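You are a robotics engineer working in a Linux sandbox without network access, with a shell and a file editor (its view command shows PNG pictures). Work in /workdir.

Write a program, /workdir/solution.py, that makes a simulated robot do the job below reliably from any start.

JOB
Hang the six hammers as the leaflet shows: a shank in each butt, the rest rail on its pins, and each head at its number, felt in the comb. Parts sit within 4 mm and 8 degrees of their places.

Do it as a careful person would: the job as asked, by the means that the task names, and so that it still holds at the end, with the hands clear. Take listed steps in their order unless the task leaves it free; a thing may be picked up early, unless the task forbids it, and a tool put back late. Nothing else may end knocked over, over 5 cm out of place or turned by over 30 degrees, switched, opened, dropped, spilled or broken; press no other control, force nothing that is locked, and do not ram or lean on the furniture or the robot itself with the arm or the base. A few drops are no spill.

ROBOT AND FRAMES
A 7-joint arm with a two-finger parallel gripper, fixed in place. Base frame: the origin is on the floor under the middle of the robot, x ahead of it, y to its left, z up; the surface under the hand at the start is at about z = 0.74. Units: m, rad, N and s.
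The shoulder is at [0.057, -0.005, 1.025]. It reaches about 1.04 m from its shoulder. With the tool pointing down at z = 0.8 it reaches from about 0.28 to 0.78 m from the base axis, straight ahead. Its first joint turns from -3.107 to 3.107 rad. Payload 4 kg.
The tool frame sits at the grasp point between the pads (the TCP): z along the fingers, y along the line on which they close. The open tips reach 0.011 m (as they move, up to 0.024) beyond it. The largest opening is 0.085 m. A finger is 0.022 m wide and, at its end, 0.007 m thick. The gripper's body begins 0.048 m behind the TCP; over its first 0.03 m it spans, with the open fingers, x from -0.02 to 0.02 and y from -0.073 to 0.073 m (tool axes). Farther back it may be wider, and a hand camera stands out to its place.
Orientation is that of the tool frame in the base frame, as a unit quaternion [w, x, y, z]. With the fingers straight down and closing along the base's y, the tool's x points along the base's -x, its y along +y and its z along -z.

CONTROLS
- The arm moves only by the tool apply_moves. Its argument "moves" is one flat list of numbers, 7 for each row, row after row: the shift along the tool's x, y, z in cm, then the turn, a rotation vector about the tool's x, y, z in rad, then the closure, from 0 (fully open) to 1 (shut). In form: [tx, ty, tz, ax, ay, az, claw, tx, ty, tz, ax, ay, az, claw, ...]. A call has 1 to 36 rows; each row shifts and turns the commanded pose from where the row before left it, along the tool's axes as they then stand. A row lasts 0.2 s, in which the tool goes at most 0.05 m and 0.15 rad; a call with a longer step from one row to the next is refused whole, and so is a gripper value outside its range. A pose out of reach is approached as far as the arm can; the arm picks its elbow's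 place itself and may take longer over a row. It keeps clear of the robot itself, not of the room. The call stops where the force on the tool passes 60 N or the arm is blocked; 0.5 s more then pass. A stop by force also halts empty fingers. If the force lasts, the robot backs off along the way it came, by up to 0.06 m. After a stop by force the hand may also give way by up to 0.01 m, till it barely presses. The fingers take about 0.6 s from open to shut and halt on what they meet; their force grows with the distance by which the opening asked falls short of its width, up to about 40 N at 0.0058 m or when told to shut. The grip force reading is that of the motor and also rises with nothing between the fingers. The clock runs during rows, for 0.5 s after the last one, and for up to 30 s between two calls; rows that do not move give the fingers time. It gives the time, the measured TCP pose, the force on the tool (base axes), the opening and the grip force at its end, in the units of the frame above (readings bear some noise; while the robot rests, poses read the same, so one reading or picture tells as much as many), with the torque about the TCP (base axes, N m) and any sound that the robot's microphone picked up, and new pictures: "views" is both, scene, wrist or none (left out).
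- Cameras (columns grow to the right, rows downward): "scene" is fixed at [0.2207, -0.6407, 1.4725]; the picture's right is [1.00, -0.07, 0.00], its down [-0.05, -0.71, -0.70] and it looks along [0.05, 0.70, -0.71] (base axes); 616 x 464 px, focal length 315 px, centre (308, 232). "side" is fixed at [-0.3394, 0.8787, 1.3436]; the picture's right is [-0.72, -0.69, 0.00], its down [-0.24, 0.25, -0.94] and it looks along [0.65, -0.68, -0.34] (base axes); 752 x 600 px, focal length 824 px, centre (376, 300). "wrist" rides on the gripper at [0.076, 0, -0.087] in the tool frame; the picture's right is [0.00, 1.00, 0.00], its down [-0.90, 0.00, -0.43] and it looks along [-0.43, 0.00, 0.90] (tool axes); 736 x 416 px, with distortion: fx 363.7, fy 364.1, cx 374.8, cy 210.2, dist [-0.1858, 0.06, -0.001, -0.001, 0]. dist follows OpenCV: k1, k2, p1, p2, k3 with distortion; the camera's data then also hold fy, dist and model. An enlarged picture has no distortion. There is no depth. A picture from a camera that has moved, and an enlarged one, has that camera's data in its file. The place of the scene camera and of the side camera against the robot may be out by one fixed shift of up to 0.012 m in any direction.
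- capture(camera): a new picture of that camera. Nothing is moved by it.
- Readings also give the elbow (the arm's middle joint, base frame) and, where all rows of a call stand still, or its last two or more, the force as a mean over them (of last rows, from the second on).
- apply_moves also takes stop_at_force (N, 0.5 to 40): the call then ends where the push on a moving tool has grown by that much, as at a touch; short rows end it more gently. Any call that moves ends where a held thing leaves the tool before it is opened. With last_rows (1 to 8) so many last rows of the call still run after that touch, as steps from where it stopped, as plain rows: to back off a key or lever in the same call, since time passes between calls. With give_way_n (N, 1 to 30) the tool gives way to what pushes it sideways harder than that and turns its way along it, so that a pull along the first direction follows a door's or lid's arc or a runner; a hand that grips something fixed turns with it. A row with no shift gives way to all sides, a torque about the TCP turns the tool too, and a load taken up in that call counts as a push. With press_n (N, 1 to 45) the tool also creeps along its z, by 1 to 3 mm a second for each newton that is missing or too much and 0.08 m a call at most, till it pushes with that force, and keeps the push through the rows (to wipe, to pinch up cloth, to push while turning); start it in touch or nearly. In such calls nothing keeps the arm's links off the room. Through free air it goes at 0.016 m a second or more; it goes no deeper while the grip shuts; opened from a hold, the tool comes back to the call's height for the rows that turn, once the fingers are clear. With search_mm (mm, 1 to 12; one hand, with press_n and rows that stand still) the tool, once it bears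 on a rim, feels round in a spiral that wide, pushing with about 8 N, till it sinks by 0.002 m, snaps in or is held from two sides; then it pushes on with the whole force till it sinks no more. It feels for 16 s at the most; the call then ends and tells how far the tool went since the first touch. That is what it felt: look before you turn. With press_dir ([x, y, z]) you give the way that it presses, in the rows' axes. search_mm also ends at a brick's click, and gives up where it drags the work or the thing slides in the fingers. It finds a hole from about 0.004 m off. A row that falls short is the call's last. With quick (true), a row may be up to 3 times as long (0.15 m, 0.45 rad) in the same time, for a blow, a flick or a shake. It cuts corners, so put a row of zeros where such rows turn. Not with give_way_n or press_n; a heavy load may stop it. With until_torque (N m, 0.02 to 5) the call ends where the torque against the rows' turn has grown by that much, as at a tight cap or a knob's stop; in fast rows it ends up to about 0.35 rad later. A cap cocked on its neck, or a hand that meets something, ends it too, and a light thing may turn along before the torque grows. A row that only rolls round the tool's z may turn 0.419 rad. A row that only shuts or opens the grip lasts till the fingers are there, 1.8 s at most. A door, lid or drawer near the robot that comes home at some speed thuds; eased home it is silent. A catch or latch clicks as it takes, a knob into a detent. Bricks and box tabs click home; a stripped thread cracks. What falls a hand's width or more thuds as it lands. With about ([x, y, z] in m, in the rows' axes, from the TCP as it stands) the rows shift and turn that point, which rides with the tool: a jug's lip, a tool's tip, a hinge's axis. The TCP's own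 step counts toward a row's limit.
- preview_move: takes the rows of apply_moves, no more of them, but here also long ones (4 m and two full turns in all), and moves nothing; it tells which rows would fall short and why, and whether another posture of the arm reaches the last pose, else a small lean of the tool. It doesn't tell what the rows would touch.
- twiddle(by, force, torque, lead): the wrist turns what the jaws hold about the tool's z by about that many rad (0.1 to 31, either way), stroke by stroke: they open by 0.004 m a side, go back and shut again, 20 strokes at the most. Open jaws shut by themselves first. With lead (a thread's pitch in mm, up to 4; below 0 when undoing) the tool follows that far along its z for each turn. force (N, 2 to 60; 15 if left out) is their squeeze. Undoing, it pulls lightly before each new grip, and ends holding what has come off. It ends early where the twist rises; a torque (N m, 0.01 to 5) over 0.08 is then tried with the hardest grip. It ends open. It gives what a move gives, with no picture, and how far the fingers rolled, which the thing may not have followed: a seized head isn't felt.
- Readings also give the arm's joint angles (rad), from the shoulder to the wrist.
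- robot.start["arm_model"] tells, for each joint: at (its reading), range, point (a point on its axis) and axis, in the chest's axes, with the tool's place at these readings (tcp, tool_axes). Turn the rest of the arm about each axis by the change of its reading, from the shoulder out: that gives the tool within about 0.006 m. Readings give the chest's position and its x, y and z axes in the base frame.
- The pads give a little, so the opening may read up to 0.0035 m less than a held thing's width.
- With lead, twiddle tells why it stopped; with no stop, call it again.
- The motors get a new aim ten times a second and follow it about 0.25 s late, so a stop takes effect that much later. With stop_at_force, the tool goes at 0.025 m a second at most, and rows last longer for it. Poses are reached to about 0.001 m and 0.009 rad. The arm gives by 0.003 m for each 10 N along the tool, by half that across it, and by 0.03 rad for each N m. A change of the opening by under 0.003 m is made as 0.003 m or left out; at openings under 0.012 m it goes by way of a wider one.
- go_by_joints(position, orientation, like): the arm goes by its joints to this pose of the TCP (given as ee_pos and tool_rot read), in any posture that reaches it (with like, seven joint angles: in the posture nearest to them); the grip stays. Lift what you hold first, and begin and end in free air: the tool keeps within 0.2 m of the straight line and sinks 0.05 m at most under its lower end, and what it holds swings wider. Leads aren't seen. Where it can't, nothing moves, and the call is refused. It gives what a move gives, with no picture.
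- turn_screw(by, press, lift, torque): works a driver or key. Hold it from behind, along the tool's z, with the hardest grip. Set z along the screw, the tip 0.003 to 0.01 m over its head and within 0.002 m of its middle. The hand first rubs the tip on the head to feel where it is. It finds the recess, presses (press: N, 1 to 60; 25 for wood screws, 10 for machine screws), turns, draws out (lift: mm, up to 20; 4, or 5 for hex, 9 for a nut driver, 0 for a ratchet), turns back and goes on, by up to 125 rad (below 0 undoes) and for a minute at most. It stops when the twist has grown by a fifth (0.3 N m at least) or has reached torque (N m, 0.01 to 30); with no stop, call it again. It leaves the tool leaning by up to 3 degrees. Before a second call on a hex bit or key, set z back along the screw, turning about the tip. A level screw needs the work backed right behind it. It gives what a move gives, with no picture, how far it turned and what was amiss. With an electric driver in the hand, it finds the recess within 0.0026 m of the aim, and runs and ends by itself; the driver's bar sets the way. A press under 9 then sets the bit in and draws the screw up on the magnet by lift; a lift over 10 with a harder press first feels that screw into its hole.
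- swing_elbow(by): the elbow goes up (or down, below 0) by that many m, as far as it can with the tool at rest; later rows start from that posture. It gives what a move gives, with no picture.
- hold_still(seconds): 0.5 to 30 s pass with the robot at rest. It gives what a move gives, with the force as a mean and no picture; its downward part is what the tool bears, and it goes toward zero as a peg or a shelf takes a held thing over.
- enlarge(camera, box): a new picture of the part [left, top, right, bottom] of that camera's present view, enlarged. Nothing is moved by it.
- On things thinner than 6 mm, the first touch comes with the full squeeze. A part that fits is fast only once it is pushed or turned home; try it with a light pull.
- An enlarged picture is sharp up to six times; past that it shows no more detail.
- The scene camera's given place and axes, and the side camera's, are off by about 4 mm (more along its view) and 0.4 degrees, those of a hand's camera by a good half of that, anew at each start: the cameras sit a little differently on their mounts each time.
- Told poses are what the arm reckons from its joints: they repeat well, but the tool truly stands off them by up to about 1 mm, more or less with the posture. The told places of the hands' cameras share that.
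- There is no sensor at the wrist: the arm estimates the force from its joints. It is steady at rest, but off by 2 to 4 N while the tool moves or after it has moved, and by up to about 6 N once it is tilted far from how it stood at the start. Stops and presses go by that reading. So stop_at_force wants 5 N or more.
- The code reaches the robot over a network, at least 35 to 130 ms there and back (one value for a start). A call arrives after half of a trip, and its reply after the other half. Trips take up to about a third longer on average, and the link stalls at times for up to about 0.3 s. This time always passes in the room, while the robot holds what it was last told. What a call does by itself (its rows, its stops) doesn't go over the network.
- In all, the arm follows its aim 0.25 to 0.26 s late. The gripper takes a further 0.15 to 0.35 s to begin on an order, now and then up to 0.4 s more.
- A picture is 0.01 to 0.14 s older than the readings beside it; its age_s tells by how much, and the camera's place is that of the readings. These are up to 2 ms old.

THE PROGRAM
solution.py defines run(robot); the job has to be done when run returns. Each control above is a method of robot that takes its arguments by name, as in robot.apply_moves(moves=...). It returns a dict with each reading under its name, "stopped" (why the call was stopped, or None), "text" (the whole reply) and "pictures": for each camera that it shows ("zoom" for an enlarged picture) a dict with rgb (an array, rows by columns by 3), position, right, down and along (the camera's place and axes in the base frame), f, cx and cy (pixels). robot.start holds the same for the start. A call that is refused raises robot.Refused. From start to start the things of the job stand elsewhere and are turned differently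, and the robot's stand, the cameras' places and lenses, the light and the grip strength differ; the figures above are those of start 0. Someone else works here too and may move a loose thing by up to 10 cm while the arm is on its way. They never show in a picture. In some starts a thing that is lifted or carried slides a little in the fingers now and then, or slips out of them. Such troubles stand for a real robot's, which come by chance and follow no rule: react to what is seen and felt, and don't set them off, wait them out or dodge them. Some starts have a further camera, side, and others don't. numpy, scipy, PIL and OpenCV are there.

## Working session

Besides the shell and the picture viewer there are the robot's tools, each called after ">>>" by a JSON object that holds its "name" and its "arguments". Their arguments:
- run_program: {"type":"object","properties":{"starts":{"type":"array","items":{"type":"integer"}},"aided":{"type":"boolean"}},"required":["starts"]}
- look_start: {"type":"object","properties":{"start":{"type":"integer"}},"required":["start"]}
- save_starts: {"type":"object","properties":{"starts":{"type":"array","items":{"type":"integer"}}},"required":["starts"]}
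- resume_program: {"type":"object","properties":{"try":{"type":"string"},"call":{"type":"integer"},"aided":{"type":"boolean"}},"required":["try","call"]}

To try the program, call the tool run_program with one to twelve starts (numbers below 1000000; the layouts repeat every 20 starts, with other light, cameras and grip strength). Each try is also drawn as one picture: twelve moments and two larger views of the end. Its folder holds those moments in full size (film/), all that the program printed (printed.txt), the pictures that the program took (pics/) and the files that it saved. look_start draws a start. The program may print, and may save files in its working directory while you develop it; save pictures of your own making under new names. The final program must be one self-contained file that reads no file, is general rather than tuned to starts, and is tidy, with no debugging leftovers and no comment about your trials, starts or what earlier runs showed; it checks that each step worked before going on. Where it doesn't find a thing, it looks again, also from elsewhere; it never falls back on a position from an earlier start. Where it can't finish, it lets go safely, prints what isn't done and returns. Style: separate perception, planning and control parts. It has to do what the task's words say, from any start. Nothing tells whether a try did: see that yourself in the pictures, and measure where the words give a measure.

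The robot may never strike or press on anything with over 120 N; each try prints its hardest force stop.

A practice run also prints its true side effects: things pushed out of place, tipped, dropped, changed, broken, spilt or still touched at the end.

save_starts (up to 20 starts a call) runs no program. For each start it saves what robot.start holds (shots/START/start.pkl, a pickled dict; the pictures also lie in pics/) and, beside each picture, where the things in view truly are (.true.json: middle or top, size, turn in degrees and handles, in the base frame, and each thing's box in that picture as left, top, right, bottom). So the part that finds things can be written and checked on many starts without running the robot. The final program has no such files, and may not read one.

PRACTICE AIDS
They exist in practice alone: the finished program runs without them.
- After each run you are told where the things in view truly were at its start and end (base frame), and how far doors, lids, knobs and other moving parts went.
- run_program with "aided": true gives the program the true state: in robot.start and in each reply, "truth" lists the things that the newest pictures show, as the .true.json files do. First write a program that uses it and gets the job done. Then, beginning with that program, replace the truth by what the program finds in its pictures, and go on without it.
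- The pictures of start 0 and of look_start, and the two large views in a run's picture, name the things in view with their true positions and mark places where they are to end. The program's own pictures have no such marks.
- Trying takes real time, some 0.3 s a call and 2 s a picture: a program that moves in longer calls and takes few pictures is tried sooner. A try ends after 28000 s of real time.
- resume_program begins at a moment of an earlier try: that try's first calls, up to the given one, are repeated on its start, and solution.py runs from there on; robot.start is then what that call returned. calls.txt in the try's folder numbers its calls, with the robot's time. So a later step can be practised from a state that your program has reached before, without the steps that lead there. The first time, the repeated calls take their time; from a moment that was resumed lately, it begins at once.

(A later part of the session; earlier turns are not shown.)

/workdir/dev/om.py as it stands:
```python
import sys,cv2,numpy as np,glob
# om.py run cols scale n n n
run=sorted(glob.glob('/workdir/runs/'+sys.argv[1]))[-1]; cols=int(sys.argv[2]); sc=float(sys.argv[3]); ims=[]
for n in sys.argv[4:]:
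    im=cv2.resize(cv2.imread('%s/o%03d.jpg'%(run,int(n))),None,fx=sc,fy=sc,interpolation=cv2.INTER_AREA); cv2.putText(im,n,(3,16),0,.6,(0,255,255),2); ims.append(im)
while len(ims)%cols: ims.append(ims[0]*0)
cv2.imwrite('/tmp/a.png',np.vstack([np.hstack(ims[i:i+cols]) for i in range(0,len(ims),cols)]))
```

>>> {"name": "run_program", "arguments": {"starts": [101,104,105,106,107,108,109,110], "aided": true}}

```text
start 101: the program ran to its end; ended at 873 s after 517 calls; force stops 0; side effects: none; picture: runs/025_start101/film.png
truly, at the start (base frame, m): hammer jig middle [0.72, 0.107, 0.828], turned -77.0 degrees; hammer shank middle [0.503, 0.344, 0.802], turned -92.0 degrees; felt hammer head middle [0.524, 0.096, 0.779], turned -111.0 degrees; hammer shank middle [0.551, 0.342, 0.802], turned -92.0 degrees; felt hammer head middle [0.477, -0.024, 0.779], turned -111.0 degrees; hammer shank middle [0.502, 0.304, 0.802], turned -92.0 degrees; felt hammer head middle [0.501, 0.036, 0.779], turned -111.0 degrees; hammer shank middle [0.55, 0.302, 0.802], turned -92.0 degrees; felt hammer head middle [0.535, 0.126, 0.779], turned -111.0 degrees; hammer shank middle [0.501, 0.264, 0.802], turned -92.0 degrees; felt hammer head middle [0.489, 0.006, 0.779], turned -111.0 degrees; hammer shank middle [0.549, 0.262, 0.802], turned -92.0 degrees; felt hammer head middle [0.512, 0.066, 0.779], turned -111.0 degrees; hammer rest rail middle [0.603, -0.134, 0.748], turned 19.0 degrees; shank stand middle [0.526, 0.303, 0.755], turned -92.0 degrees
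truly, at the end (base frame, m): hammer jig middle [0.72, 0.107, 0.828], turned -77.0 degrees; hammer shank middle [0.719, 0.091, 0.867], turned -123.0 degrees; felt hammer head middle [0.723, 0.189, 0.917], turned -77.0 degrees; hammer shank middle [0.734, 0.028, 0.867], turned -125.0 degrees; felt hammer head middle [0.731, 0.159, 0.917], turned -77.0 degrees; hammer shank middle [0.704, 0.152, 0.866], turned -114.0 degrees; felt hammer head middle [0.736, 0.127, 0.917], turned -77.0 degrees; hammer shank middle [0.727, 0.059, 0.867], turned -118.0 degrees; felt hammer head middle [0.744, 0.097, 0.917], turned -81.0 degrees; hammer shank middle [0.697, 0.183, 0.866], turned -97.0 degrees; felt hammer head middle [0.755, 0.065, 0.917], turned -75.0 degrees; hammer shank middle [0.711, 0.121, 0.866], turned -110.0 degrees; felt hammer head middle [0.76, 0.034, 0.917], turned -77.0 degrees; hammer rest rail middle [0.702, 0.102, 0.866], turned -77.0 degrees; leaflet middle [0.959, 0.053, 0.873], turned -92.0 degrees; head rack middle [0.503, 0.053, 0.761], turned -111.0 degrees
drops {'shank 1': 0.21, 'the rail': 0.28, 'head 6': 0.88}
t=32 pic 8 call 24 setback: shank 1 slipped out of the fingers
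t=317 pic 56 call 212 setback: the rail slipped out of the fingers
t=687 pic 103 call 427 setback: head 6 slipped out of the fingers
end t=873 pics 131 calls 517

start 104: the program ran to its end; ended at 1209 s after 644 calls; force stops 0; side effects: none; picture: runs/025_start104/film.png
truly, at the start (base frame, m): hammer jig middle [0.677, 0.0, 0.828], turned 88.0 degrees; hammer shank middle [0.373, 0.186, 0.802], turned -104.0 degrees; felt hammer head middle [0.481, -0.021, 0.779], turned -118.0 degrees; hammer shank middle [0.42, 0.175, 0.802], turned -104.0 degrees; felt hammer head middle [0.421, -0.134, 0.779], turned -118.0 degrees; hammer shank middle [0.363, 0.148, 0.802], turned -104.0 degrees; felt hammer head middle [0.451, -0.078, 0.779], turned -118.0 degrees; hammer shank middle [0.41, 0.136, 0.802], turned -104.0 degrees; felt hammer head middle [0.496, 0.007, 0.779], turned -118.0 degrees; hammer shank middle [0.354, 0.109, 0.802], turned -104.0 degrees; felt hammer head middle [0.436, -0.106, 0.779], turned -118.0 degrees; hammer shank middle [0.4, 0.097, 0.802], turned -104.0 degrees; felt hammer head middle [0.466, -0.05, 0.779], turned -118.0 degrees; hammer rest rail middle [0.621, -0.326, 0.748], turned -7.0 degrees; head rack middle [0.455, -0.062, 0.761], turned -118.0 degrees; shank stand middle [0.387, 0.142, 0.755], turned -104.0 degrees
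truly, at the end (base frame, m): hammer jig middle [0.677, 0.0, 0.828], turned 88.0 degrees; hammer shank middle [0.682, 0.016, 0.866], turned -134.0 degrees; felt hammer head middle [0.653, -0.079, 0.917], turned 88.0 degrees; hammer shank middle [0.684, 0.079, 0.866], turned -123.0 degrees; felt hammer head middle [0.654, -0.047, 0.917], turned 88.0 degrees; hammer shank middle [0.68, -0.048, 0.866], turned -134.0 degrees; felt hammer head middle [0.655, -0.015, 0.917], turned 88.0 degrees; hammer shank middle [0.683, 0.048, 0.866], turned -121.0 degrees; felt hammer head middle [0.656, 0.017, 0.917], turned 88.0 degrees; hammer shank middle [0.679, -0.08, 0.866], turned -133.0 degrees; felt hammer head middle [0.657, 0.049, 0.917], turned 88.0 degrees; hammer shank middle [0.681, -0.016, 0.866], turned -120.0 degrees; felt hammer head middle [0.657, 0.08, 0.917], turned 88.0 degrees; hammer rest rail middle [0.696, -0.001, 0.866], turned 88.0 degrees; leaflet middle [0.875, -0.003, 0.873], turned -91.0 degrees; head rack middle [0.451, -0.069, 0.761], turned -117.0 degrees
drops {'shank 3': 0.28, 'the rail': 0.2, 'head 6': 0.29}
t=107 pic 20 call 78 setback: shank 3 slipped out of the fingers
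t=348 pic 58 call 226 setback: the rail slipped out of the fingers
t=737 pic 108 call 447 setback: head 6 slipped out of the fingers
end t=1209 pics 162 calls 644

start 105: the program ran to its end; ended at 1030 s after 613 calls; force stops 0; side effects: none; picture: runs/025_start105/film.png
truly, at the start (base frame, m): hammer jig middle [0.783, 0.101, 0.828], turned -114.0 degrees; hammer shank middle [0.567, 0.288, 0.802], turned -128.0 degrees; felt hammer head middle [0.546, 0.079, 0.779], turned -95.0 degrees; hammer shank middle [0.605, 0.259, 0.802], turned -128.0 degrees; felt hammer head middle [0.535, -0.048, 0.779], turned -95.0 degrees; hammer shank middle [0.543, 0.257, 0.802], turned -128.0 degrees; felt hammer head middle [0.541, 0.016, 0.779], turned -95.0 degrees; hammer shank middle [0.58, 0.227, 0.802], turned -128.0 degrees; felt hammer head middle [0.549, 0.111, 0.779], turned -95.0 degrees; hammer shank middle [0.518, 0.225, 0.802], turned -128.0 degrees; felt hammer head middle [0.538, -0.016, 0.779], turned -95.0 degrees; hammer shank middle [0.556, 0.196, 0.802], turned -128.0 degrees; felt hammer head middle [0.543, 0.047, 0.779], turned -95.0 degrees; hammer rest rail middle [0.745, -0.184, 0.748], turned 38.0 degrees; head rack middle [0.538, 0.032, 0.761], turned -95.0 degrees; shank stand middle [0.562, 0.242, 0.755], turned -128.0 degrees
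truly, at the end (base frame, m): hammer jig middle [0.783, 0.101, 0.828], turned -114.0 degrees; hammer shank middle [0.758, 0.059, 0.866], turned 173.0 degrees; felt hammer head middle [0.836, 0.165, 0.917], turned -114.0 degrees; hammer shank middle [0.745, 0.03, 0.867], turned -155.0 degrees; felt hammer head middle [0.821, 0.137, 0.917], turned -114.0 degrees; hammer shank middle [0.785, 0.118, 0.866], turned -148.0 degrees; felt hammer head middle [0.81, 0.107, 0.917], turned -114.0 degrees; hammer shank middle [0.772, 0.088, 0.866], turned -145.0 degrees; felt hammer head middle [0.796, 0.078, 0.917], turned -114.0 degrees; hammer shank middle [0.812, 0.176, 0.867], turned -124.0 degrees; felt hammer head middle [0.782, 0.048, 0.917], turned -114.0 degrees; hammer shank middle [0.797, 0.147, 0.867], turned -138.0 degrees; felt hammer head middle [0.769, 0.02, 0.917], turned -115.0 degrees; hammer rest rail middle [0.765, 0.109, 0.866], turned 66.0 degrees; head rack middle [0.538, 0.033, 0.761], turned -95.0 degrees; leaflet middle [1.036, 0.1, 0.873], turned -90.0 degrees
drops {'shank 5': 0.24, 'the rail': 0.65, 'head 5': 0.24}
t=159 pic 34 call 129 setback: shank 5 slipped out of the fingers
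t=295 pic 59 call 211 setback: the rail is no longer where it lay
t=394 pic 72 call 252 setback: the rail slipped out of the fingers
t=607 pic 104 call 377 setback: head 2 does not sit at its place
t=786 pic 131 call 490 setback: head 5 slipped out of the fingers
end t=1030 pics 164 calls 613

start 106: the program ran to its end; ended at 756 s after 311 calls; force stops 0; side effects: none; picture: runs/025_start106/film.png
truly, at the start (base frame, m): hammer jig middle [0.776, 0.104, 0.828], turned 84.0 degrees; hammer shank middle [0.523, 0.331, 0.802], turned -73.0 degrees; felt hammer head middle [0.557, 0.122, 0.779], turned -68.0 degrees; hammer shank middle [0.568, 0.345, 0.802], turned -73.0 degrees; felt hammer head middle [0.605, 0.004, 0.779], turned -68.0 degrees; hammer shank middle [0.534, 0.293, 0.802], turned -73.0 degrees; felt hammer head middle [0.581, 0.063, 0.779], turned -68.0 degrees; hammer shank middle [0.58, 0.307, 0.802], turned -73.0 degrees; felt hammer head middle [0.545, 0.152, 0.779], turned -68.0 degrees; hammer shank middle [0.546, 0.255, 0.802], turned -73.0 degrees; felt hammer head middle [0.593, 0.033, 0.779], turned -68.0 degrees; hammer shank middle [0.592, 0.269, 0.802], turned -73.0 degrees; felt hammer head middle [0.569, 0.093, 0.779], turned -68.0 degrees; hammer rest rail middle [0.744, -0.208, 0.748], turned -118.0 degrees
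truly, at the end (base frame, m): hammer jig middle [0.776, 0.104, 0.828], turned 84.0 degrees; hammer shank middle [0.779, 0.088, 0.866], turned -103.0 degrees; felt hammer head middle [0.557, 0.122, 0.779], turned -68.0 degrees; hammer shank middle [0.568, 0.343, 0.802], turned -72.0 degrees; felt hammer head middle [0.605, 0.004, 0.779], turned -68.0 degrees; hammer shank middle [0.776, 0.056, 0.866], turned -111.0 degrees; felt hammer head middle [0.581, 0.063, 0.779], turned -68.0 degrees; hammer shank middle [0.114, 0.1, 0.049], turned 44.0 degrees; felt hammer head middle [0.545, 0.152, 0.779], turned -68.0 degrees; hammer shank middle [0.773, 0.024, 0.866], turned -99.0 degrees; felt hammer head middle [0.593, 0.033, 0.779], turned -68.0 degrees; hammer shank middle [0.782, 0.12, 0.866], turned -89.0 degrees; felt hammer head middle [0.569, 0.093, 0.779], turned -68.0 degrees; hammer rest rail middle [0.744, -0.208, 0.748], turned -118.0 degrees; left pedal middle [0.697, -0.419, 0.779], turned -90.0 degrees; brass wing nut middle [0.745, -0.393, 0.822], turned -90.0 degrees
drops {'shank 5': 0.96, 'the rail': 0.96, 'head 5': 0.6}
t=177 pic 32 call 123 setback: shank 5 slipped out of the fingers
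t=754 pic 99 call 310 setback: cannot find shank 5
Stopped: cannot find shank 5. Not hung: shank 5, shank 6, the rail, head 1, head 2, head 3, head 4, head 5, head 6.
end t=756 pics 99 calls 311

start 107: the program ran to its end; ended at 1133 s after 597 calls; force stops 0; side effects: none; picture: runs/025_start107/film.png
truly, at the start (base frame, m): hammer jig middle [0.789, 0.072, 0.828], turned -89.0 degrees; hammer shank middle [0.547, 0.273, 0.802], turned -71.0 degrees; felt hammer head middle [0.571, 0.08, 0.779], turned -82.0 degrees; hammer shank middle [0.592, 0.289, 0.802], turned -71.0 degrees; felt hammer head middle [0.588, -0.046, 0.779], turned -82.0 degrees; hammer shank middle [0.56, 0.235, 0.802], turned -71.0 degrees; felt hammer head middle [0.579, 0.017, 0.779], turned -82.0 degrees; hammer shank middle [0.606, 0.251, 0.802], turned -71.0 degrees; felt hammer head middle [0.566, 0.112, 0.779], turned -82.0 degrees; hammer shank middle [0.573, 0.197, 0.802], turned -71.0 degrees; felt hammer head middle [0.584, -0.015, 0.779], turned -82.0 degrees; hammer shank middle [0.619, 0.213, 0.802], turned -71.0 degrees; felt hammer head middle [0.575, 0.049, 0.779], turned -82.0 degrees; hammer rest rail middle [0.685, -0.189, 0.748], turned -151.0 degrees; shank stand middle [0.583, 0.243, 0.755], turned -71.0 degrees; head rack middle [0.573, 0.032, 0.761], turned -82.0 degrees
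truly, at the end (base frame, m): hammer jig middle [0.789, 0.072, 0.828], turned -89.0 degrees; hammer shank middle [0.767, 0.015, 0.79], turned 60.0 degrees; felt hammer head middle [0.571, 0.08, 0.779], turned -82.0 degrees; hammer shank middle [0.592, 0.289, 0.802], turned -71.0 degrees; felt hammer head middle [0.588, -0.046, 0.779], turned -82.0 degrees; hammer shank middle [0.783, 0.12, 0.866], turned -86.0 degrees; felt hammer head middle [0.579, 0.017, 0.779], turned -82.0 degrees; hammer shank middle [0.605, 0.251, 0.802], turned -71.0 degrees; felt hammer head middle [0.566, 0.112, 0.779], turned -82.0 degrees; hammer shank middle [0.782, 0.152, 0.866], turned -80.0 degrees; felt hammer head middle [0.584, -0.015, 0.779], turned -82.0 degrees; hammer shank middle [0.618, 0.213, 0.802], turned -71.0 degrees; felt hammer head middle [0.575, 0.049, 0.779], turned -82.0 degrees; hammer rest rail middle [0.685, -0.189, 0.748], turned -151.0 degrees
drops {'shank 6': 0.11, 'the rail': 0.96, 'head 5': 0.19}
t=51 pic 18 call 47 setback: shank 1 does not sit at its place
t=138 pic 35 call 97 setback: shank 2 does not sit at its place
t=216 pic 54 call 156 setback: shank 3 does not go home
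t=237 pic 62 call 181 setback: shank 3 does not go home
t=254 pic 67 call 197 setback: shank 3 does not go home
t=371 pic 86 call 268 setback: shank 3 does not go home
t=392 pic 94 call 293 setback: shank 3 does not go home
t=408 pic 100 call 311 setback: shank 3 does not go home
t=512 pic 119 call 375 setback: shank 3 does not go home
t=533 pic 128 call 402 setback: shank 3 does not sit at its place
t=1129 pic 195 call 596 setback: cannot find shank 3
Stopped: cannot find shank 3. Not hung: shank 3, shank 4, shank 5, shank 6, the rail, head 1, head 2, head 3, head 4, head 5, head 6.
end t=1133 pics 195 calls 597

start 108: the program ran to its end; ended at 1180 s after 630 calls; force stops 0; side effects: none; picture: runs/025_start108/film.png
truly, at the start (base frame, m): hammer jig middle [0.745, 0.109, 0.828], turned 81.0 degrees; hammer shank middle [0.505, 0.268, 0.802], turned -87.0 degrees; felt hammer head middle [0.542, 0.084, 0.779], turned -83.0 degrees; hammer shank middle [0.552, 0.27, 0.802], turned -87.0 degrees; felt hammer head middle [0.559, -0.043, 0.779], turned -83.0 degrees; hammer shank middle [0.507, 0.228, 0.802], turned -87.0 degrees; felt hammer head middle [0.55, 0.02, 0.779], turned -83.0 degrees; hammer shank middle [0.555, 0.23, 0.802], turned -87.0 degrees; felt hammer head middle [0.538, 0.115, 0.779], turned -83.0 degrees; hammer shank middle [0.509, 0.188, 0.802], turned -87.0 degrees; felt hammer head middle [0.554, -0.012, 0.779], turned -83.0 degrees; hammer shank middle [0.557, 0.19, 0.802], turned -87.0 degrees; felt hammer head middle [0.546, 0.052, 0.779], turned -83.0 degrees; hammer rest rail middle [0.742, -0.241, 0.748], turned -57.0 degrees; shank stand middle [0.531, 0.229, 0.755], turned -87.0 degrees
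truly, at the end (base frame, m): hammer jig middle [0.745, 0.109, 0.828], turned 81.0 degrees; hammer shank middle [0.747, 0.092, 0.866], turned -114.0 degrees; felt hammer head middle [0.71, 0.033, 0.917], turned 81.0 degrees; hammer shank middle [0.762, 0.187, 0.866], turned -101.0 degrees; felt hammer head middle [0.716, 0.065, 0.917], turned 81.0 degrees; hammer shank middle [0.742, 0.061, 0.866], turned -110.0 degrees; felt hammer head middle [0.721, 0.096, 0.917], turned 81.0 degrees; hammer shank middle [0.757, 0.156, 0.866], turned -100.0 degrees; felt hammer head middle [0.726, 0.129, 0.917], turned 81.0 degrees; hammer shank middle [0.737, 0.029, 0.866], turned -109.0 degrees; felt hammer head middle [0.731, 0.16, 0.917], turned 81.0 degrees; hammer shank middle [0.752, 0.124, 0.866], turned -88.0 degrees; felt hammer head middle [0.736, 0.192, 0.917], turned 81.0 degrees; hammer rest rail middle [0.764, 0.106, 0.866], turned 81.0 degrees; leaflet middle [0.972, 0.026, 0.873], turned -95.0 degrees; head rack middle [0.544, 0.035, 0.761], turned -83.0 degrees
drops {'shank 4': 0.36, 'the rail': 0.22, 'head 2': 0.54}
t=135 pic 27 call 100 setback: shank 4 slipped out of the fingers
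t=286 pic 56 call 199 setback: cannot make out the rail
t=373 pic 68 call 237 setback: the rail slipped out of the fingers
t=702 pic 105 call 382 setback: head 2 slipped out of the fingers
end t=1180 pics 166 calls 630

start 109: the program ran to its end; ended at 1177 s after 611 calls; force stops 0; side effects: none; picture: runs/025_start109/film.png
truly, at the start (base frame, m): hammer jig middle [0.711, 0.035, 0.828], turned 83.0 degrees; hammer shank middle [0.474, 0.155, 0.802], turned -76.0 degrees; felt hammer head middle [0.509, -0.029, 0.779], turned -99.0 degrees; hammer shank middle [0.521, 0.167, 0.802], turned -76.0 degrees; felt hammer head middle [0.488, -0.156, 0.779], turned -99.0 degrees; hammer shank middle [0.484, 0.116, 0.802], turned -76.0 degrees; felt hammer head middle [0.498, -0.092, 0.779], turned -99.0 degrees; hammer shank middle [0.531, 0.128, 0.802], turned -76.0 degrees; felt hammer head middle [0.514, 0.002, 0.779], turned -99.0 degrees; hammer shank middle [0.494, 0.077, 0.802], turned -76.0 degrees; felt hammer head middle [0.493, -0.124, 0.779], turned -99.0 degrees; hammer shank middle [0.541, 0.089, 0.802], turned -76.0 degrees; felt hammer head middle [0.503, -0.061, 0.779], turned -99.0 degrees; hammer rest rail middle [0.698, -0.25, 0.748], turned 48.0 degrees; shank stand middle [0.507, 0.122, 0.755], turned -76.0 degrees; wing nut middle [0.597, 0.426, 0.749], turned -90.0 degrees
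truly, at the end (base frame, m): hammer jig middle [0.711, 0.035, 0.828], turned 83.0 degrees; hammer shank middle [0.71, -0.013, 0.866], turned -96.0 degrees; felt hammer head middle [0.622, -0.2, 0.745], turned -9.0 degrees; hammer shank middle [0.721, 0.082, 0.866], turned -81.0 degrees; felt hammer head middle [0.488, -0.156, 0.779], turned -99.0 degrees; hammer shank middle [0.706, -0.045, 0.866], turned -95.0 degrees; felt hammer head middle [0.498, -0.092, 0.779], turned -99.0 degrees; hammer shank middle [0.718, 0.05, 0.866], turned -81.0 degrees; felt hammer head middle [0.514, 0.002, 0.779], turned -99.0 degrees; hammer shank middle [0.714, 0.019, 0.866], turned -84.0 degrees; felt hammer head middle [0.493, -0.124, 0.779], turned -99.0 degrees; hammer shank middle [0.725, 0.114, 0.866], turned -77.0 degrees; felt hammer head middle [0.503, -0.061, 0.779], turned -99.0 degrees; hammer rest rail middle [0.73, 0.032, 0.866], turned 83.0 degrees; head rack middle [0.497, -0.076, 0.761], turned -99.0 degrees; leaflet middle [0.943, -0.113, 0.873], turned -83.0 degrees
drops {'shank 4': 0.02, 'the rail': 0.05, 'head 1': 0.85}
t=235 pic 45 call 180 setback: the rail slipped out of the fingers
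t=379 pic 65 call 255 setback: head 1 slipped out of the fingers
t=733 pic 113 call 410 setback: head 1 is no longer where it lay
Stopped: head 1 will not go to its place. Not hung: head 1, head 2, head 3, head 4, head 5, head 6.
end t=1177 pics 173 calls 611

start 110: the program ran to its end; ended at 838 s after 507 calls; force stops 0; side effects: none; picture: runs/025_start110/film.png
truly, at the start (base frame, m): hammer jig middle [0.729, 0.008, 0.828], turned 115.0 degrees; hammer shank middle [0.445, 0.172, 0.802], turned -85.0 degrees; felt hammer head middle [0.517, -0.02, 0.779], turned -82.0 degrees; hammer shank middle [0.492, 0.177, 0.802], turned -85.0 degrees; felt hammer head middle [0.534, -0.147, 0.779], turned -82.0 degrees; hammer shank middle [0.448, 0.132, 0.802], turned -85.0 degrees; felt hammer head middle [0.525, -0.083, 0.779], turned -82.0 degrees; hammer shank middle [0.496, 0.137, 0.802], turned -85.0 degrees; felt hammer head middle [0.512, 0.012, 0.779], turned -82.0 degrees; hammer shank middle [0.452, 0.093, 0.802], turned -85.0 degrees; felt hammer head middle [0.53, -0.115, 0.779], turned -82.0 degrees; hammer shank middle [0.5, 0.097, 0.802], turned -85.0 degrees; felt hammer head middle [0.521, -0.052, 0.779], turned -82.0 degrees; hammer rest rail middle [0.652, -0.28, 0.748], turned -160.0 degrees; head rack middle [0.519, -0.068, 0.761], turned -82.0 degrees
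truly, at the end (base frame, m): hammer jig middle [0.729, 0.008, 0.828], turned 115.0 degrees; hammer shank middle [0.74, -0.004, 0.866], turned -109.0 degrees; felt hammer head middle [0.743, -0.073, 0.917], turned 115.0 degrees; hammer shank middle [0.699, 0.083, 0.866], turned -99.0 degrees; felt hammer head middle [0.729, -0.044, 0.917], turned 115.0 degrees; hammer shank middle [0.753, -0.033, 0.866], turned -106.0 degrees; felt hammer head middle [0.716, -0.015, 0.917], turned 115.0 degrees; hammer shank middle [0.713, 0.054, 0.866], turned -126.0 degrees; felt hammer head middle [0.701, 0.014, 0.917], turned 115.0 degrees; hammer shank middle [0.767, -0.062, 0.866], turned -105.0 degrees; felt hammer head middle [0.689, 0.042, 0.917], turned 115.0 degrees; hammer shank middle [0.726, 0.025, 0.867], turned -95.0 degrees; felt hammer head middle [0.676, 0.072, 0.917], turned 115.0 degrees; hammer rest rail middle [0.746, 0.017, 0.866], turned 115.0 degrees; leaflet middle [0.977, -0.062, 0.873], turned -89.0 degrees; head rack middle [0.519, -0.066, 0.761], turned -82.0 degrees
drops {'shank 5': 0.46, 'the rail': 0.43, 'head 4': 0.32}
t=159 pic 33 call 124 setback: shank 5 slipped out of the fingers
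t=309 pic 57 call 214 setback: the rail slipped out of the fingers
t=563 pic 91 call 358 setback: head 4 slipped out of the fingers
end t=838 pics 129 calls 507
```

```bash
cd /workdir; awk '/^PIC 1 /,/^PIC 19 /' runs/025_start107/log.txt | grep -v '^  mv' | cut -c1-90 | awk '/^PIC/{printf "\n%s %s:",$1,$2; next}{printf "%s;",$0}' | tr -s ' ' | cut -c1-330; python dev/om.py 025_start107 3 0.7 7 8 9 11 14 18
```

```text
PIC 1: fit pads q=0.73 [ 0. 1. -2.2] [ 0.1 -0. -0. ] 1;== find ;
PIC 2: fit jig q=0.50 [14.5 2.2 1.7] [ 0.3 0. -4.6] 1; fit jig q=0.31 [-14.6 -2.7 0.7] [-0.2 -0.1 -4.5] 1;
PIC 3: fit jig q=0.58 [ 0.1 2.3 -0.4] [ 0.2 0.1 -0.1] 1; fit stand q=0.67 [3.1 2.2 0.3] [-0.1 -0.1 -2.6] 1; fit stand q=0.67 [-3.1 -2.2 0.3] [ 0.1 0.1 -2.6] 1; fit stand q=0.08 [ 9.5 -9.3 -0.4] [0. 0. 0.4] 1; fit stand q=0.08 [-9.4 9.2 -0.4] [-0. -0. 0.6] 1;
PIC 4: fit stand q=0.75 [0.1 0. 1.3] [ 0.1 0.1 -0.1] 1; fit d rack q=0.67 [ 2.3 -2.1 0.9] [ 0.1 -0. 1.8] 1; fit d rack q=0.52 [-2.2 -4.6 0.5] [0.1 0.2 1.7] 1;
PIC 5: fit d rack q=0.72 [ 0.3 1. -1. ] [-0. -0.3 -0.1] 1; fit e rail q=0.64 [-1. -2.8 -0.1] [ 0.1 -0. 1.1] 1; fit e rail q=0.50 [1.1 2.6 0.4] [-0.1 0. 0.9] 1; fit e rail q=0.00 [0. 0. 0.] [ 0. 0. -0.] 1; fit e rail q=0.00 [0. 0. 0.] [ 0. 0. -0.] 1; fit e rail q=0.05 [0. 0.5 0.1] [ 0. -0. -0.2] 1; fit e rail q=0.07 [-0.1 -0.5 0.
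PIC 6: fit e rail q=0.74 [-0.3 1. -0.3] [ 0.1 0.1 -0.3] 1;== read_heads;
PIC 7: fit d rack q=0.70 [ 0.4 -0.2 -0.5] [-0. 0.2 0.1] 1;== fetch_shank shank 1;
PIC 8: fit stand q=0.75 [ 0.1 -0.3 -1.1] [-0.1 -0. -0.1] 1; fit shank q=0.58 [ 0. -0. -0.] [ 0. -0. -0.] 1;== place_shank shank 1;
PIC 9: fit jig q=0.36 [ 0.1 -0.4 -1.1] [-0.3 -0. 0.2] 1;== find ;
PIC 10:
PIC 11: fit jig q=0.39 [ 0.8 -0.2 -0.5] [-0.2 -0.1 0.1] 1; fit jig q=0.52 [-1.7 0.2 -0.2] [ 0.2 -0.1 -0.7] 1; fit jig q=0.18 [1.3 0.8 2.6] [ 0.4 -0. -0.7] 1; fit jig q=0.28 [-2.9 1.3 0.7] [ 0.3 -0. 3.4] 1; fit jig q=0.14 [13.5 -2.4 0.3] [0.1 0.2 3.4] 1;
PIC 12: fit jig q=0.61 [ 0.2 -0.3 0.9] [ 0.1 0. -0. ] 1;
PIC 13: fit jig q=0.58 [-1.2 -0.3 -1. ] [-0.2 0.2 0.2] 1;
PIC 14: fit jig q=0.78 [0.7 0.2 0.5] [ 0. -0.2 -0.2] 1; fit jig q=0.44 [ 5.7 -11.7 10.4] [0.3 0.7 0.5] aside; hold shank q=0.44 [0.2 0.1 0.1] [ 0. -0.1 0. ] 2; TRUE-est [-0.2 -1. -0.1] tilt 7 est 6.9;
PIC 15: fit jig q=0.67 [ 0.1 0.4 -0.2] [0.1 0. 0. ] 1; fit jig q=0.46 [ 5.5 -11.7 10.4] [0.2 0.7 0.4] aside; hold shank q=0.54 [-0.1 0.4 -0. ] [0.2 0. 0. ] 2; TRUE-est [ 0.3 -0.6 -0.5] tilt 0 est 0.4;
PIC 16: fit jig q=0.66 [ 0.1 -0.2 -0.1] [-0.1 -0. 0.1] 1; fit jig q=0.47 [ 5.6 -11.7 10.6] [0.1 0.7 0.4] aside; hold shank q=0.48 [ 0. -0.5 0.1] [-0.2 0. -0. ] 2; TRUE-est [ 0. -0.1 0.3] tilt 0 est 0.3;
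PIC 17: fit jig q=0.66 [ 0. -0.3 0.5] [-0. -0. -0.] 1; fit jig q=0.47 [ 5.5 -11.3 10. ] [0.2 0.7 0.4] aside; hold shank q=0.55 [ 0. 0.3 -0.8] [-0.4 -0.1 0. ] 2; TRUE-est [-0.1 -0.7 0.7] tilt 0 est 0.6;== let_go jig 16 44;
PIC 18: fit jig q=0.70 [ 0.2 0. -0.2] [-0. -0.1 -0.1] 1; fit jig q=0.46 [ 5.4 -11.4 10.3] [0.2 0.8 0.5] aside; fit shank q=0.46 [0.1 0. 0.4] [-0.3 0.1 0. ] 2;!! SETBACK shank 1 does not sit at its place;== search shank 1;== find ;
PIC 19:
```

View /tmp/a.png

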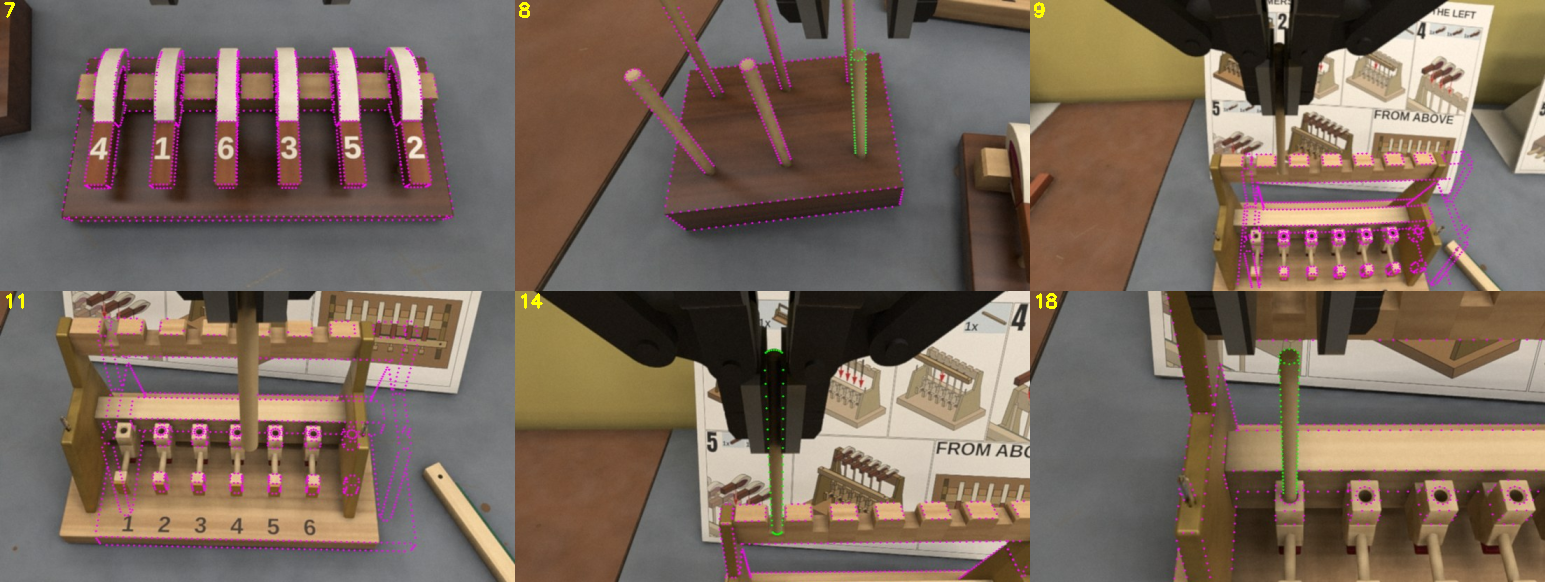

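```bash
cd /workdir; awk '/^PIC 48 /,/^PIC 63 /' runs/025_start107/log.txt | grep -vE '^  mv [0-9]+   ' | grep -v aside| sed -E 's/ F \[.*held@jig//' | cut -c1-100 | awk '/^PIC/{printf "\n%s %s:",$1,$2; next}{printf "%s;",$0}' | tr -s ' ' | cut -c1-420; python dev/om.py 025_start107 3 0.7 50 51 52 53 54 62
```

```text
PIC 48: fit jig q=0.75 [-0.1 0. -0.6] [-0.1 -0. 0. ] 1; hold shank q=0.40 [0.1 0.3 0. ] [ 0.2 -0. -0. ] 2; TRUE-est [ 0.2 -0.5 0.8] tilt 5 est 5.2;
PIC 49: fit jig q=0.66 [-0.2 0. 0.7] [ 0. 0.1 -0.1] 1; hold shank q=0.57 [-0.1 0.3 0. ] [ 0.2 0.1 -0. ] 2; TRUE-est [ 0.2 -1. 0.3] tilt 0 est 0.2; mv 7 g [781.7 88.3 927. ] [-16.3 -5.3 93.2] [0.1 0.1 0.1] ;
PIC 50: fit jig q=0.63 [0.1 0.1 0.2] [ 0.1 -0.1 -0.1] 1; hold shank q=0.54 [ 0.1 -1.6 -0.5] [-1.4 -0.1 -0. ] 2; TRUE-est [ 0.3 -0.4 -0.2] tilt 0 est 1.3; mv 2 g [781.7 88.9 927.7] [-16.7 -4.8 93.2] [-0.2 0.1 -0.3] ; mv 2 g [780.6 87.7 927.8] [-15.5 -5.9 93.3] [-0.2 0.1 -0.3] ; mv 2 g [781.6 88.9 926.5] [-16.7 -4.9 92. ] [-0.2 0.1 -0.3] ; mv 2 g [781.6 88. 928. ] [-15.8 -4.9 93.5] [-0.2 0.1 -0.3] ;
PIC 51: fit jig q=0.63 [-0. -0.1 -0.1] [-0. -0. 0.] 1; hold shank q=0.48 [-0. 1.2 -0.1] [0.6 0. 0. ] 2; TRUE-est [ 0. -0.9 -0.1] tilt 1 est 0.6; mv 2 g [780.4 89. 927.5] [-16.8 -5.6 93.1] [0. 0.1 0.3] ; mv 2 g [780.8 88. 927.4] [-15.8 -5.2 93. ] [0. 0.1 0.2] ;
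PIC 52: fit jig q=0.63 [ 0.1 0.3 -0.2] [ 0. -0. -0.] 1; hold shank q=0.50 [-0.1 -1.6 -0.4] [-1.3 0.1 0. ] 2; TRUE-est [ 0. -0.3 0.9] tilt 1 est 1.1; mv 2 g [780.6 88.9 927.2] [-16.2 -5.6 92.7] [-0.2 -0.2 0.3] ;
PIC 53: fit jig q=0.64 [-0.3 -0.1 -0.3] [0. 0.1 0.1] 1; hold shank q=0.51 [ 0.1 -1.6 -0.5] [-1.3 -0.1 -0. ] 2; TRUE-est [-0.3 -0.5 1.5] tilt 2 est 1.5; mv 2 g [779.7 87.9 927.7] [-15.8 -5. 93.1] [ 0.2 0.2 -0.3] ;
PIC 54: fit jig q=0.64 [-0. 0.1 0.8] [ 0. 0. -0.] 1; hold shank q=0.52 [-0. -1.7 0.1] [-0.9 -0. 0. ] 2; TRUE-est [0. 1. 0.9] tilt 4 est 0.6; mv 2 g [780.5 88.5 928.1] [-15.8 -4.8 92.8] [-0.1 -0.2 -0. ] ; mv 17 g [780. 88.4 923.8] [-15.7 -5.3 88.5] [-0.1 -0.2 -0. ] stopped in row 7: the force on th;!! SETBACK shank 3 does not go home;== place_shank shank 3;
PIC 55: fit jig q=0.59 [ 0.2 0.4 -0.7] [0. 0. 0.1] 1;
PIC 56: fit jig q=0.74 [0.1 0.4 0.5] [ 0.1 -0. -0. ] 1; hold shank q=0.37 [ 0.2 1.6 -0.2] [ 0.6 -0.1 0. ] 2; TRUE-est [ 0.3 -0.7 0.5] tilt 6 est 2.9;
PIC 57: fit jig q=0.64 [-0. -0.7 -0.2] [-0. -0. -0.1] 1; hold shank q=0.40 [-0.1 -0.3 0. ] [-0.2 -0. 0. ] 2; TRUE-est [-0.4 -0.2 0.8] tilt 4 est 0.3; mv 7 g [779.7 87.7 927.8] [-15.7 -5. 92.7] [-0.1 0. 0. ] ;
PIC 58: fit jig q=0.63 [ 0. -0.4 0. ] [-0.1 -0.1 -0. ] 1; hold shank q=0.48 [-0.1 -2.4 -0.1] [-1.6 0.1 0. ] 2; TRUE-est [-0.2 0.8 1. ] tilt 4 est 1.5; mv 2 g [779.4 88.1 928.9] [-16.3 -5.3 93.7] [-0.3 0.3 0.2] ;
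PIC 59: fit jig q=0.64 [-0.1 0.2 0. ] [0. 0.1 0.1] 1; hold shank q=0.47 [ 0.3 -2.3 0.1] [-1.2 -0.2 -0. ] 2; TRUE-est [0.2 1.4 0.7] tilt 5 est 1.3; mv 2 g [779.2 88.4 928. ] [-15.5 -4.9 93.1] [ 0.3 -0.4 0.1] ;
PIC 60: fit jig q=0.65 [0.3 0.2 0.1] [ 0. -0.1 -0. ] 1; hold shank q=0.47 [-0.2 -2.3 -0.3] [-1.8 0.2 0. ] 2; TRUE-est [0.2 1.8 0.9] tilt 7 est 1.4; mv 2 g [778.8 88.3 928.4] [-16.6 -5.2 93.1] [-0. 0.4 0.1] ;
PIC 61: fit jig q=0.64 [-0.1 0.3 0.1] [ 0.1 0. -0. ] 1; hold shank q=0.46 [ 0.5 -2. -0.4] [-1.6 -0.4 0. ] 2; TRUE-est [-0.6 2.6 1.8] tilt 8 est 1.4; mv 2 g [778.7 88.1 928.6] [-15.7 -4.9 92.9] [-0.2 -0.1 -0. ] ;
PIC 62: fit jig q=0.63 [-0.4 -0.6 -0.4] [-0.1 0.2 -0. ] 1; hold shank q=0.40 [-0.1 1.4 -0. ] [0.7 0. 0. ] 2; TRUE-est [0.2 1.9 2.4] tilt 10 est 0.9; mv 2 g [777.6 87.9 927.5] [-16.3 -5.1 92.2] [0.1 0.2 0.1] ; mv 17 g [779.4 88.3 902.6] [-16.6 -2.8 67.3] [0.4 0.2 0.1] ;!! SETBACK shank 3 does not go home;== place_shank shank 3;
PIC 63:
```

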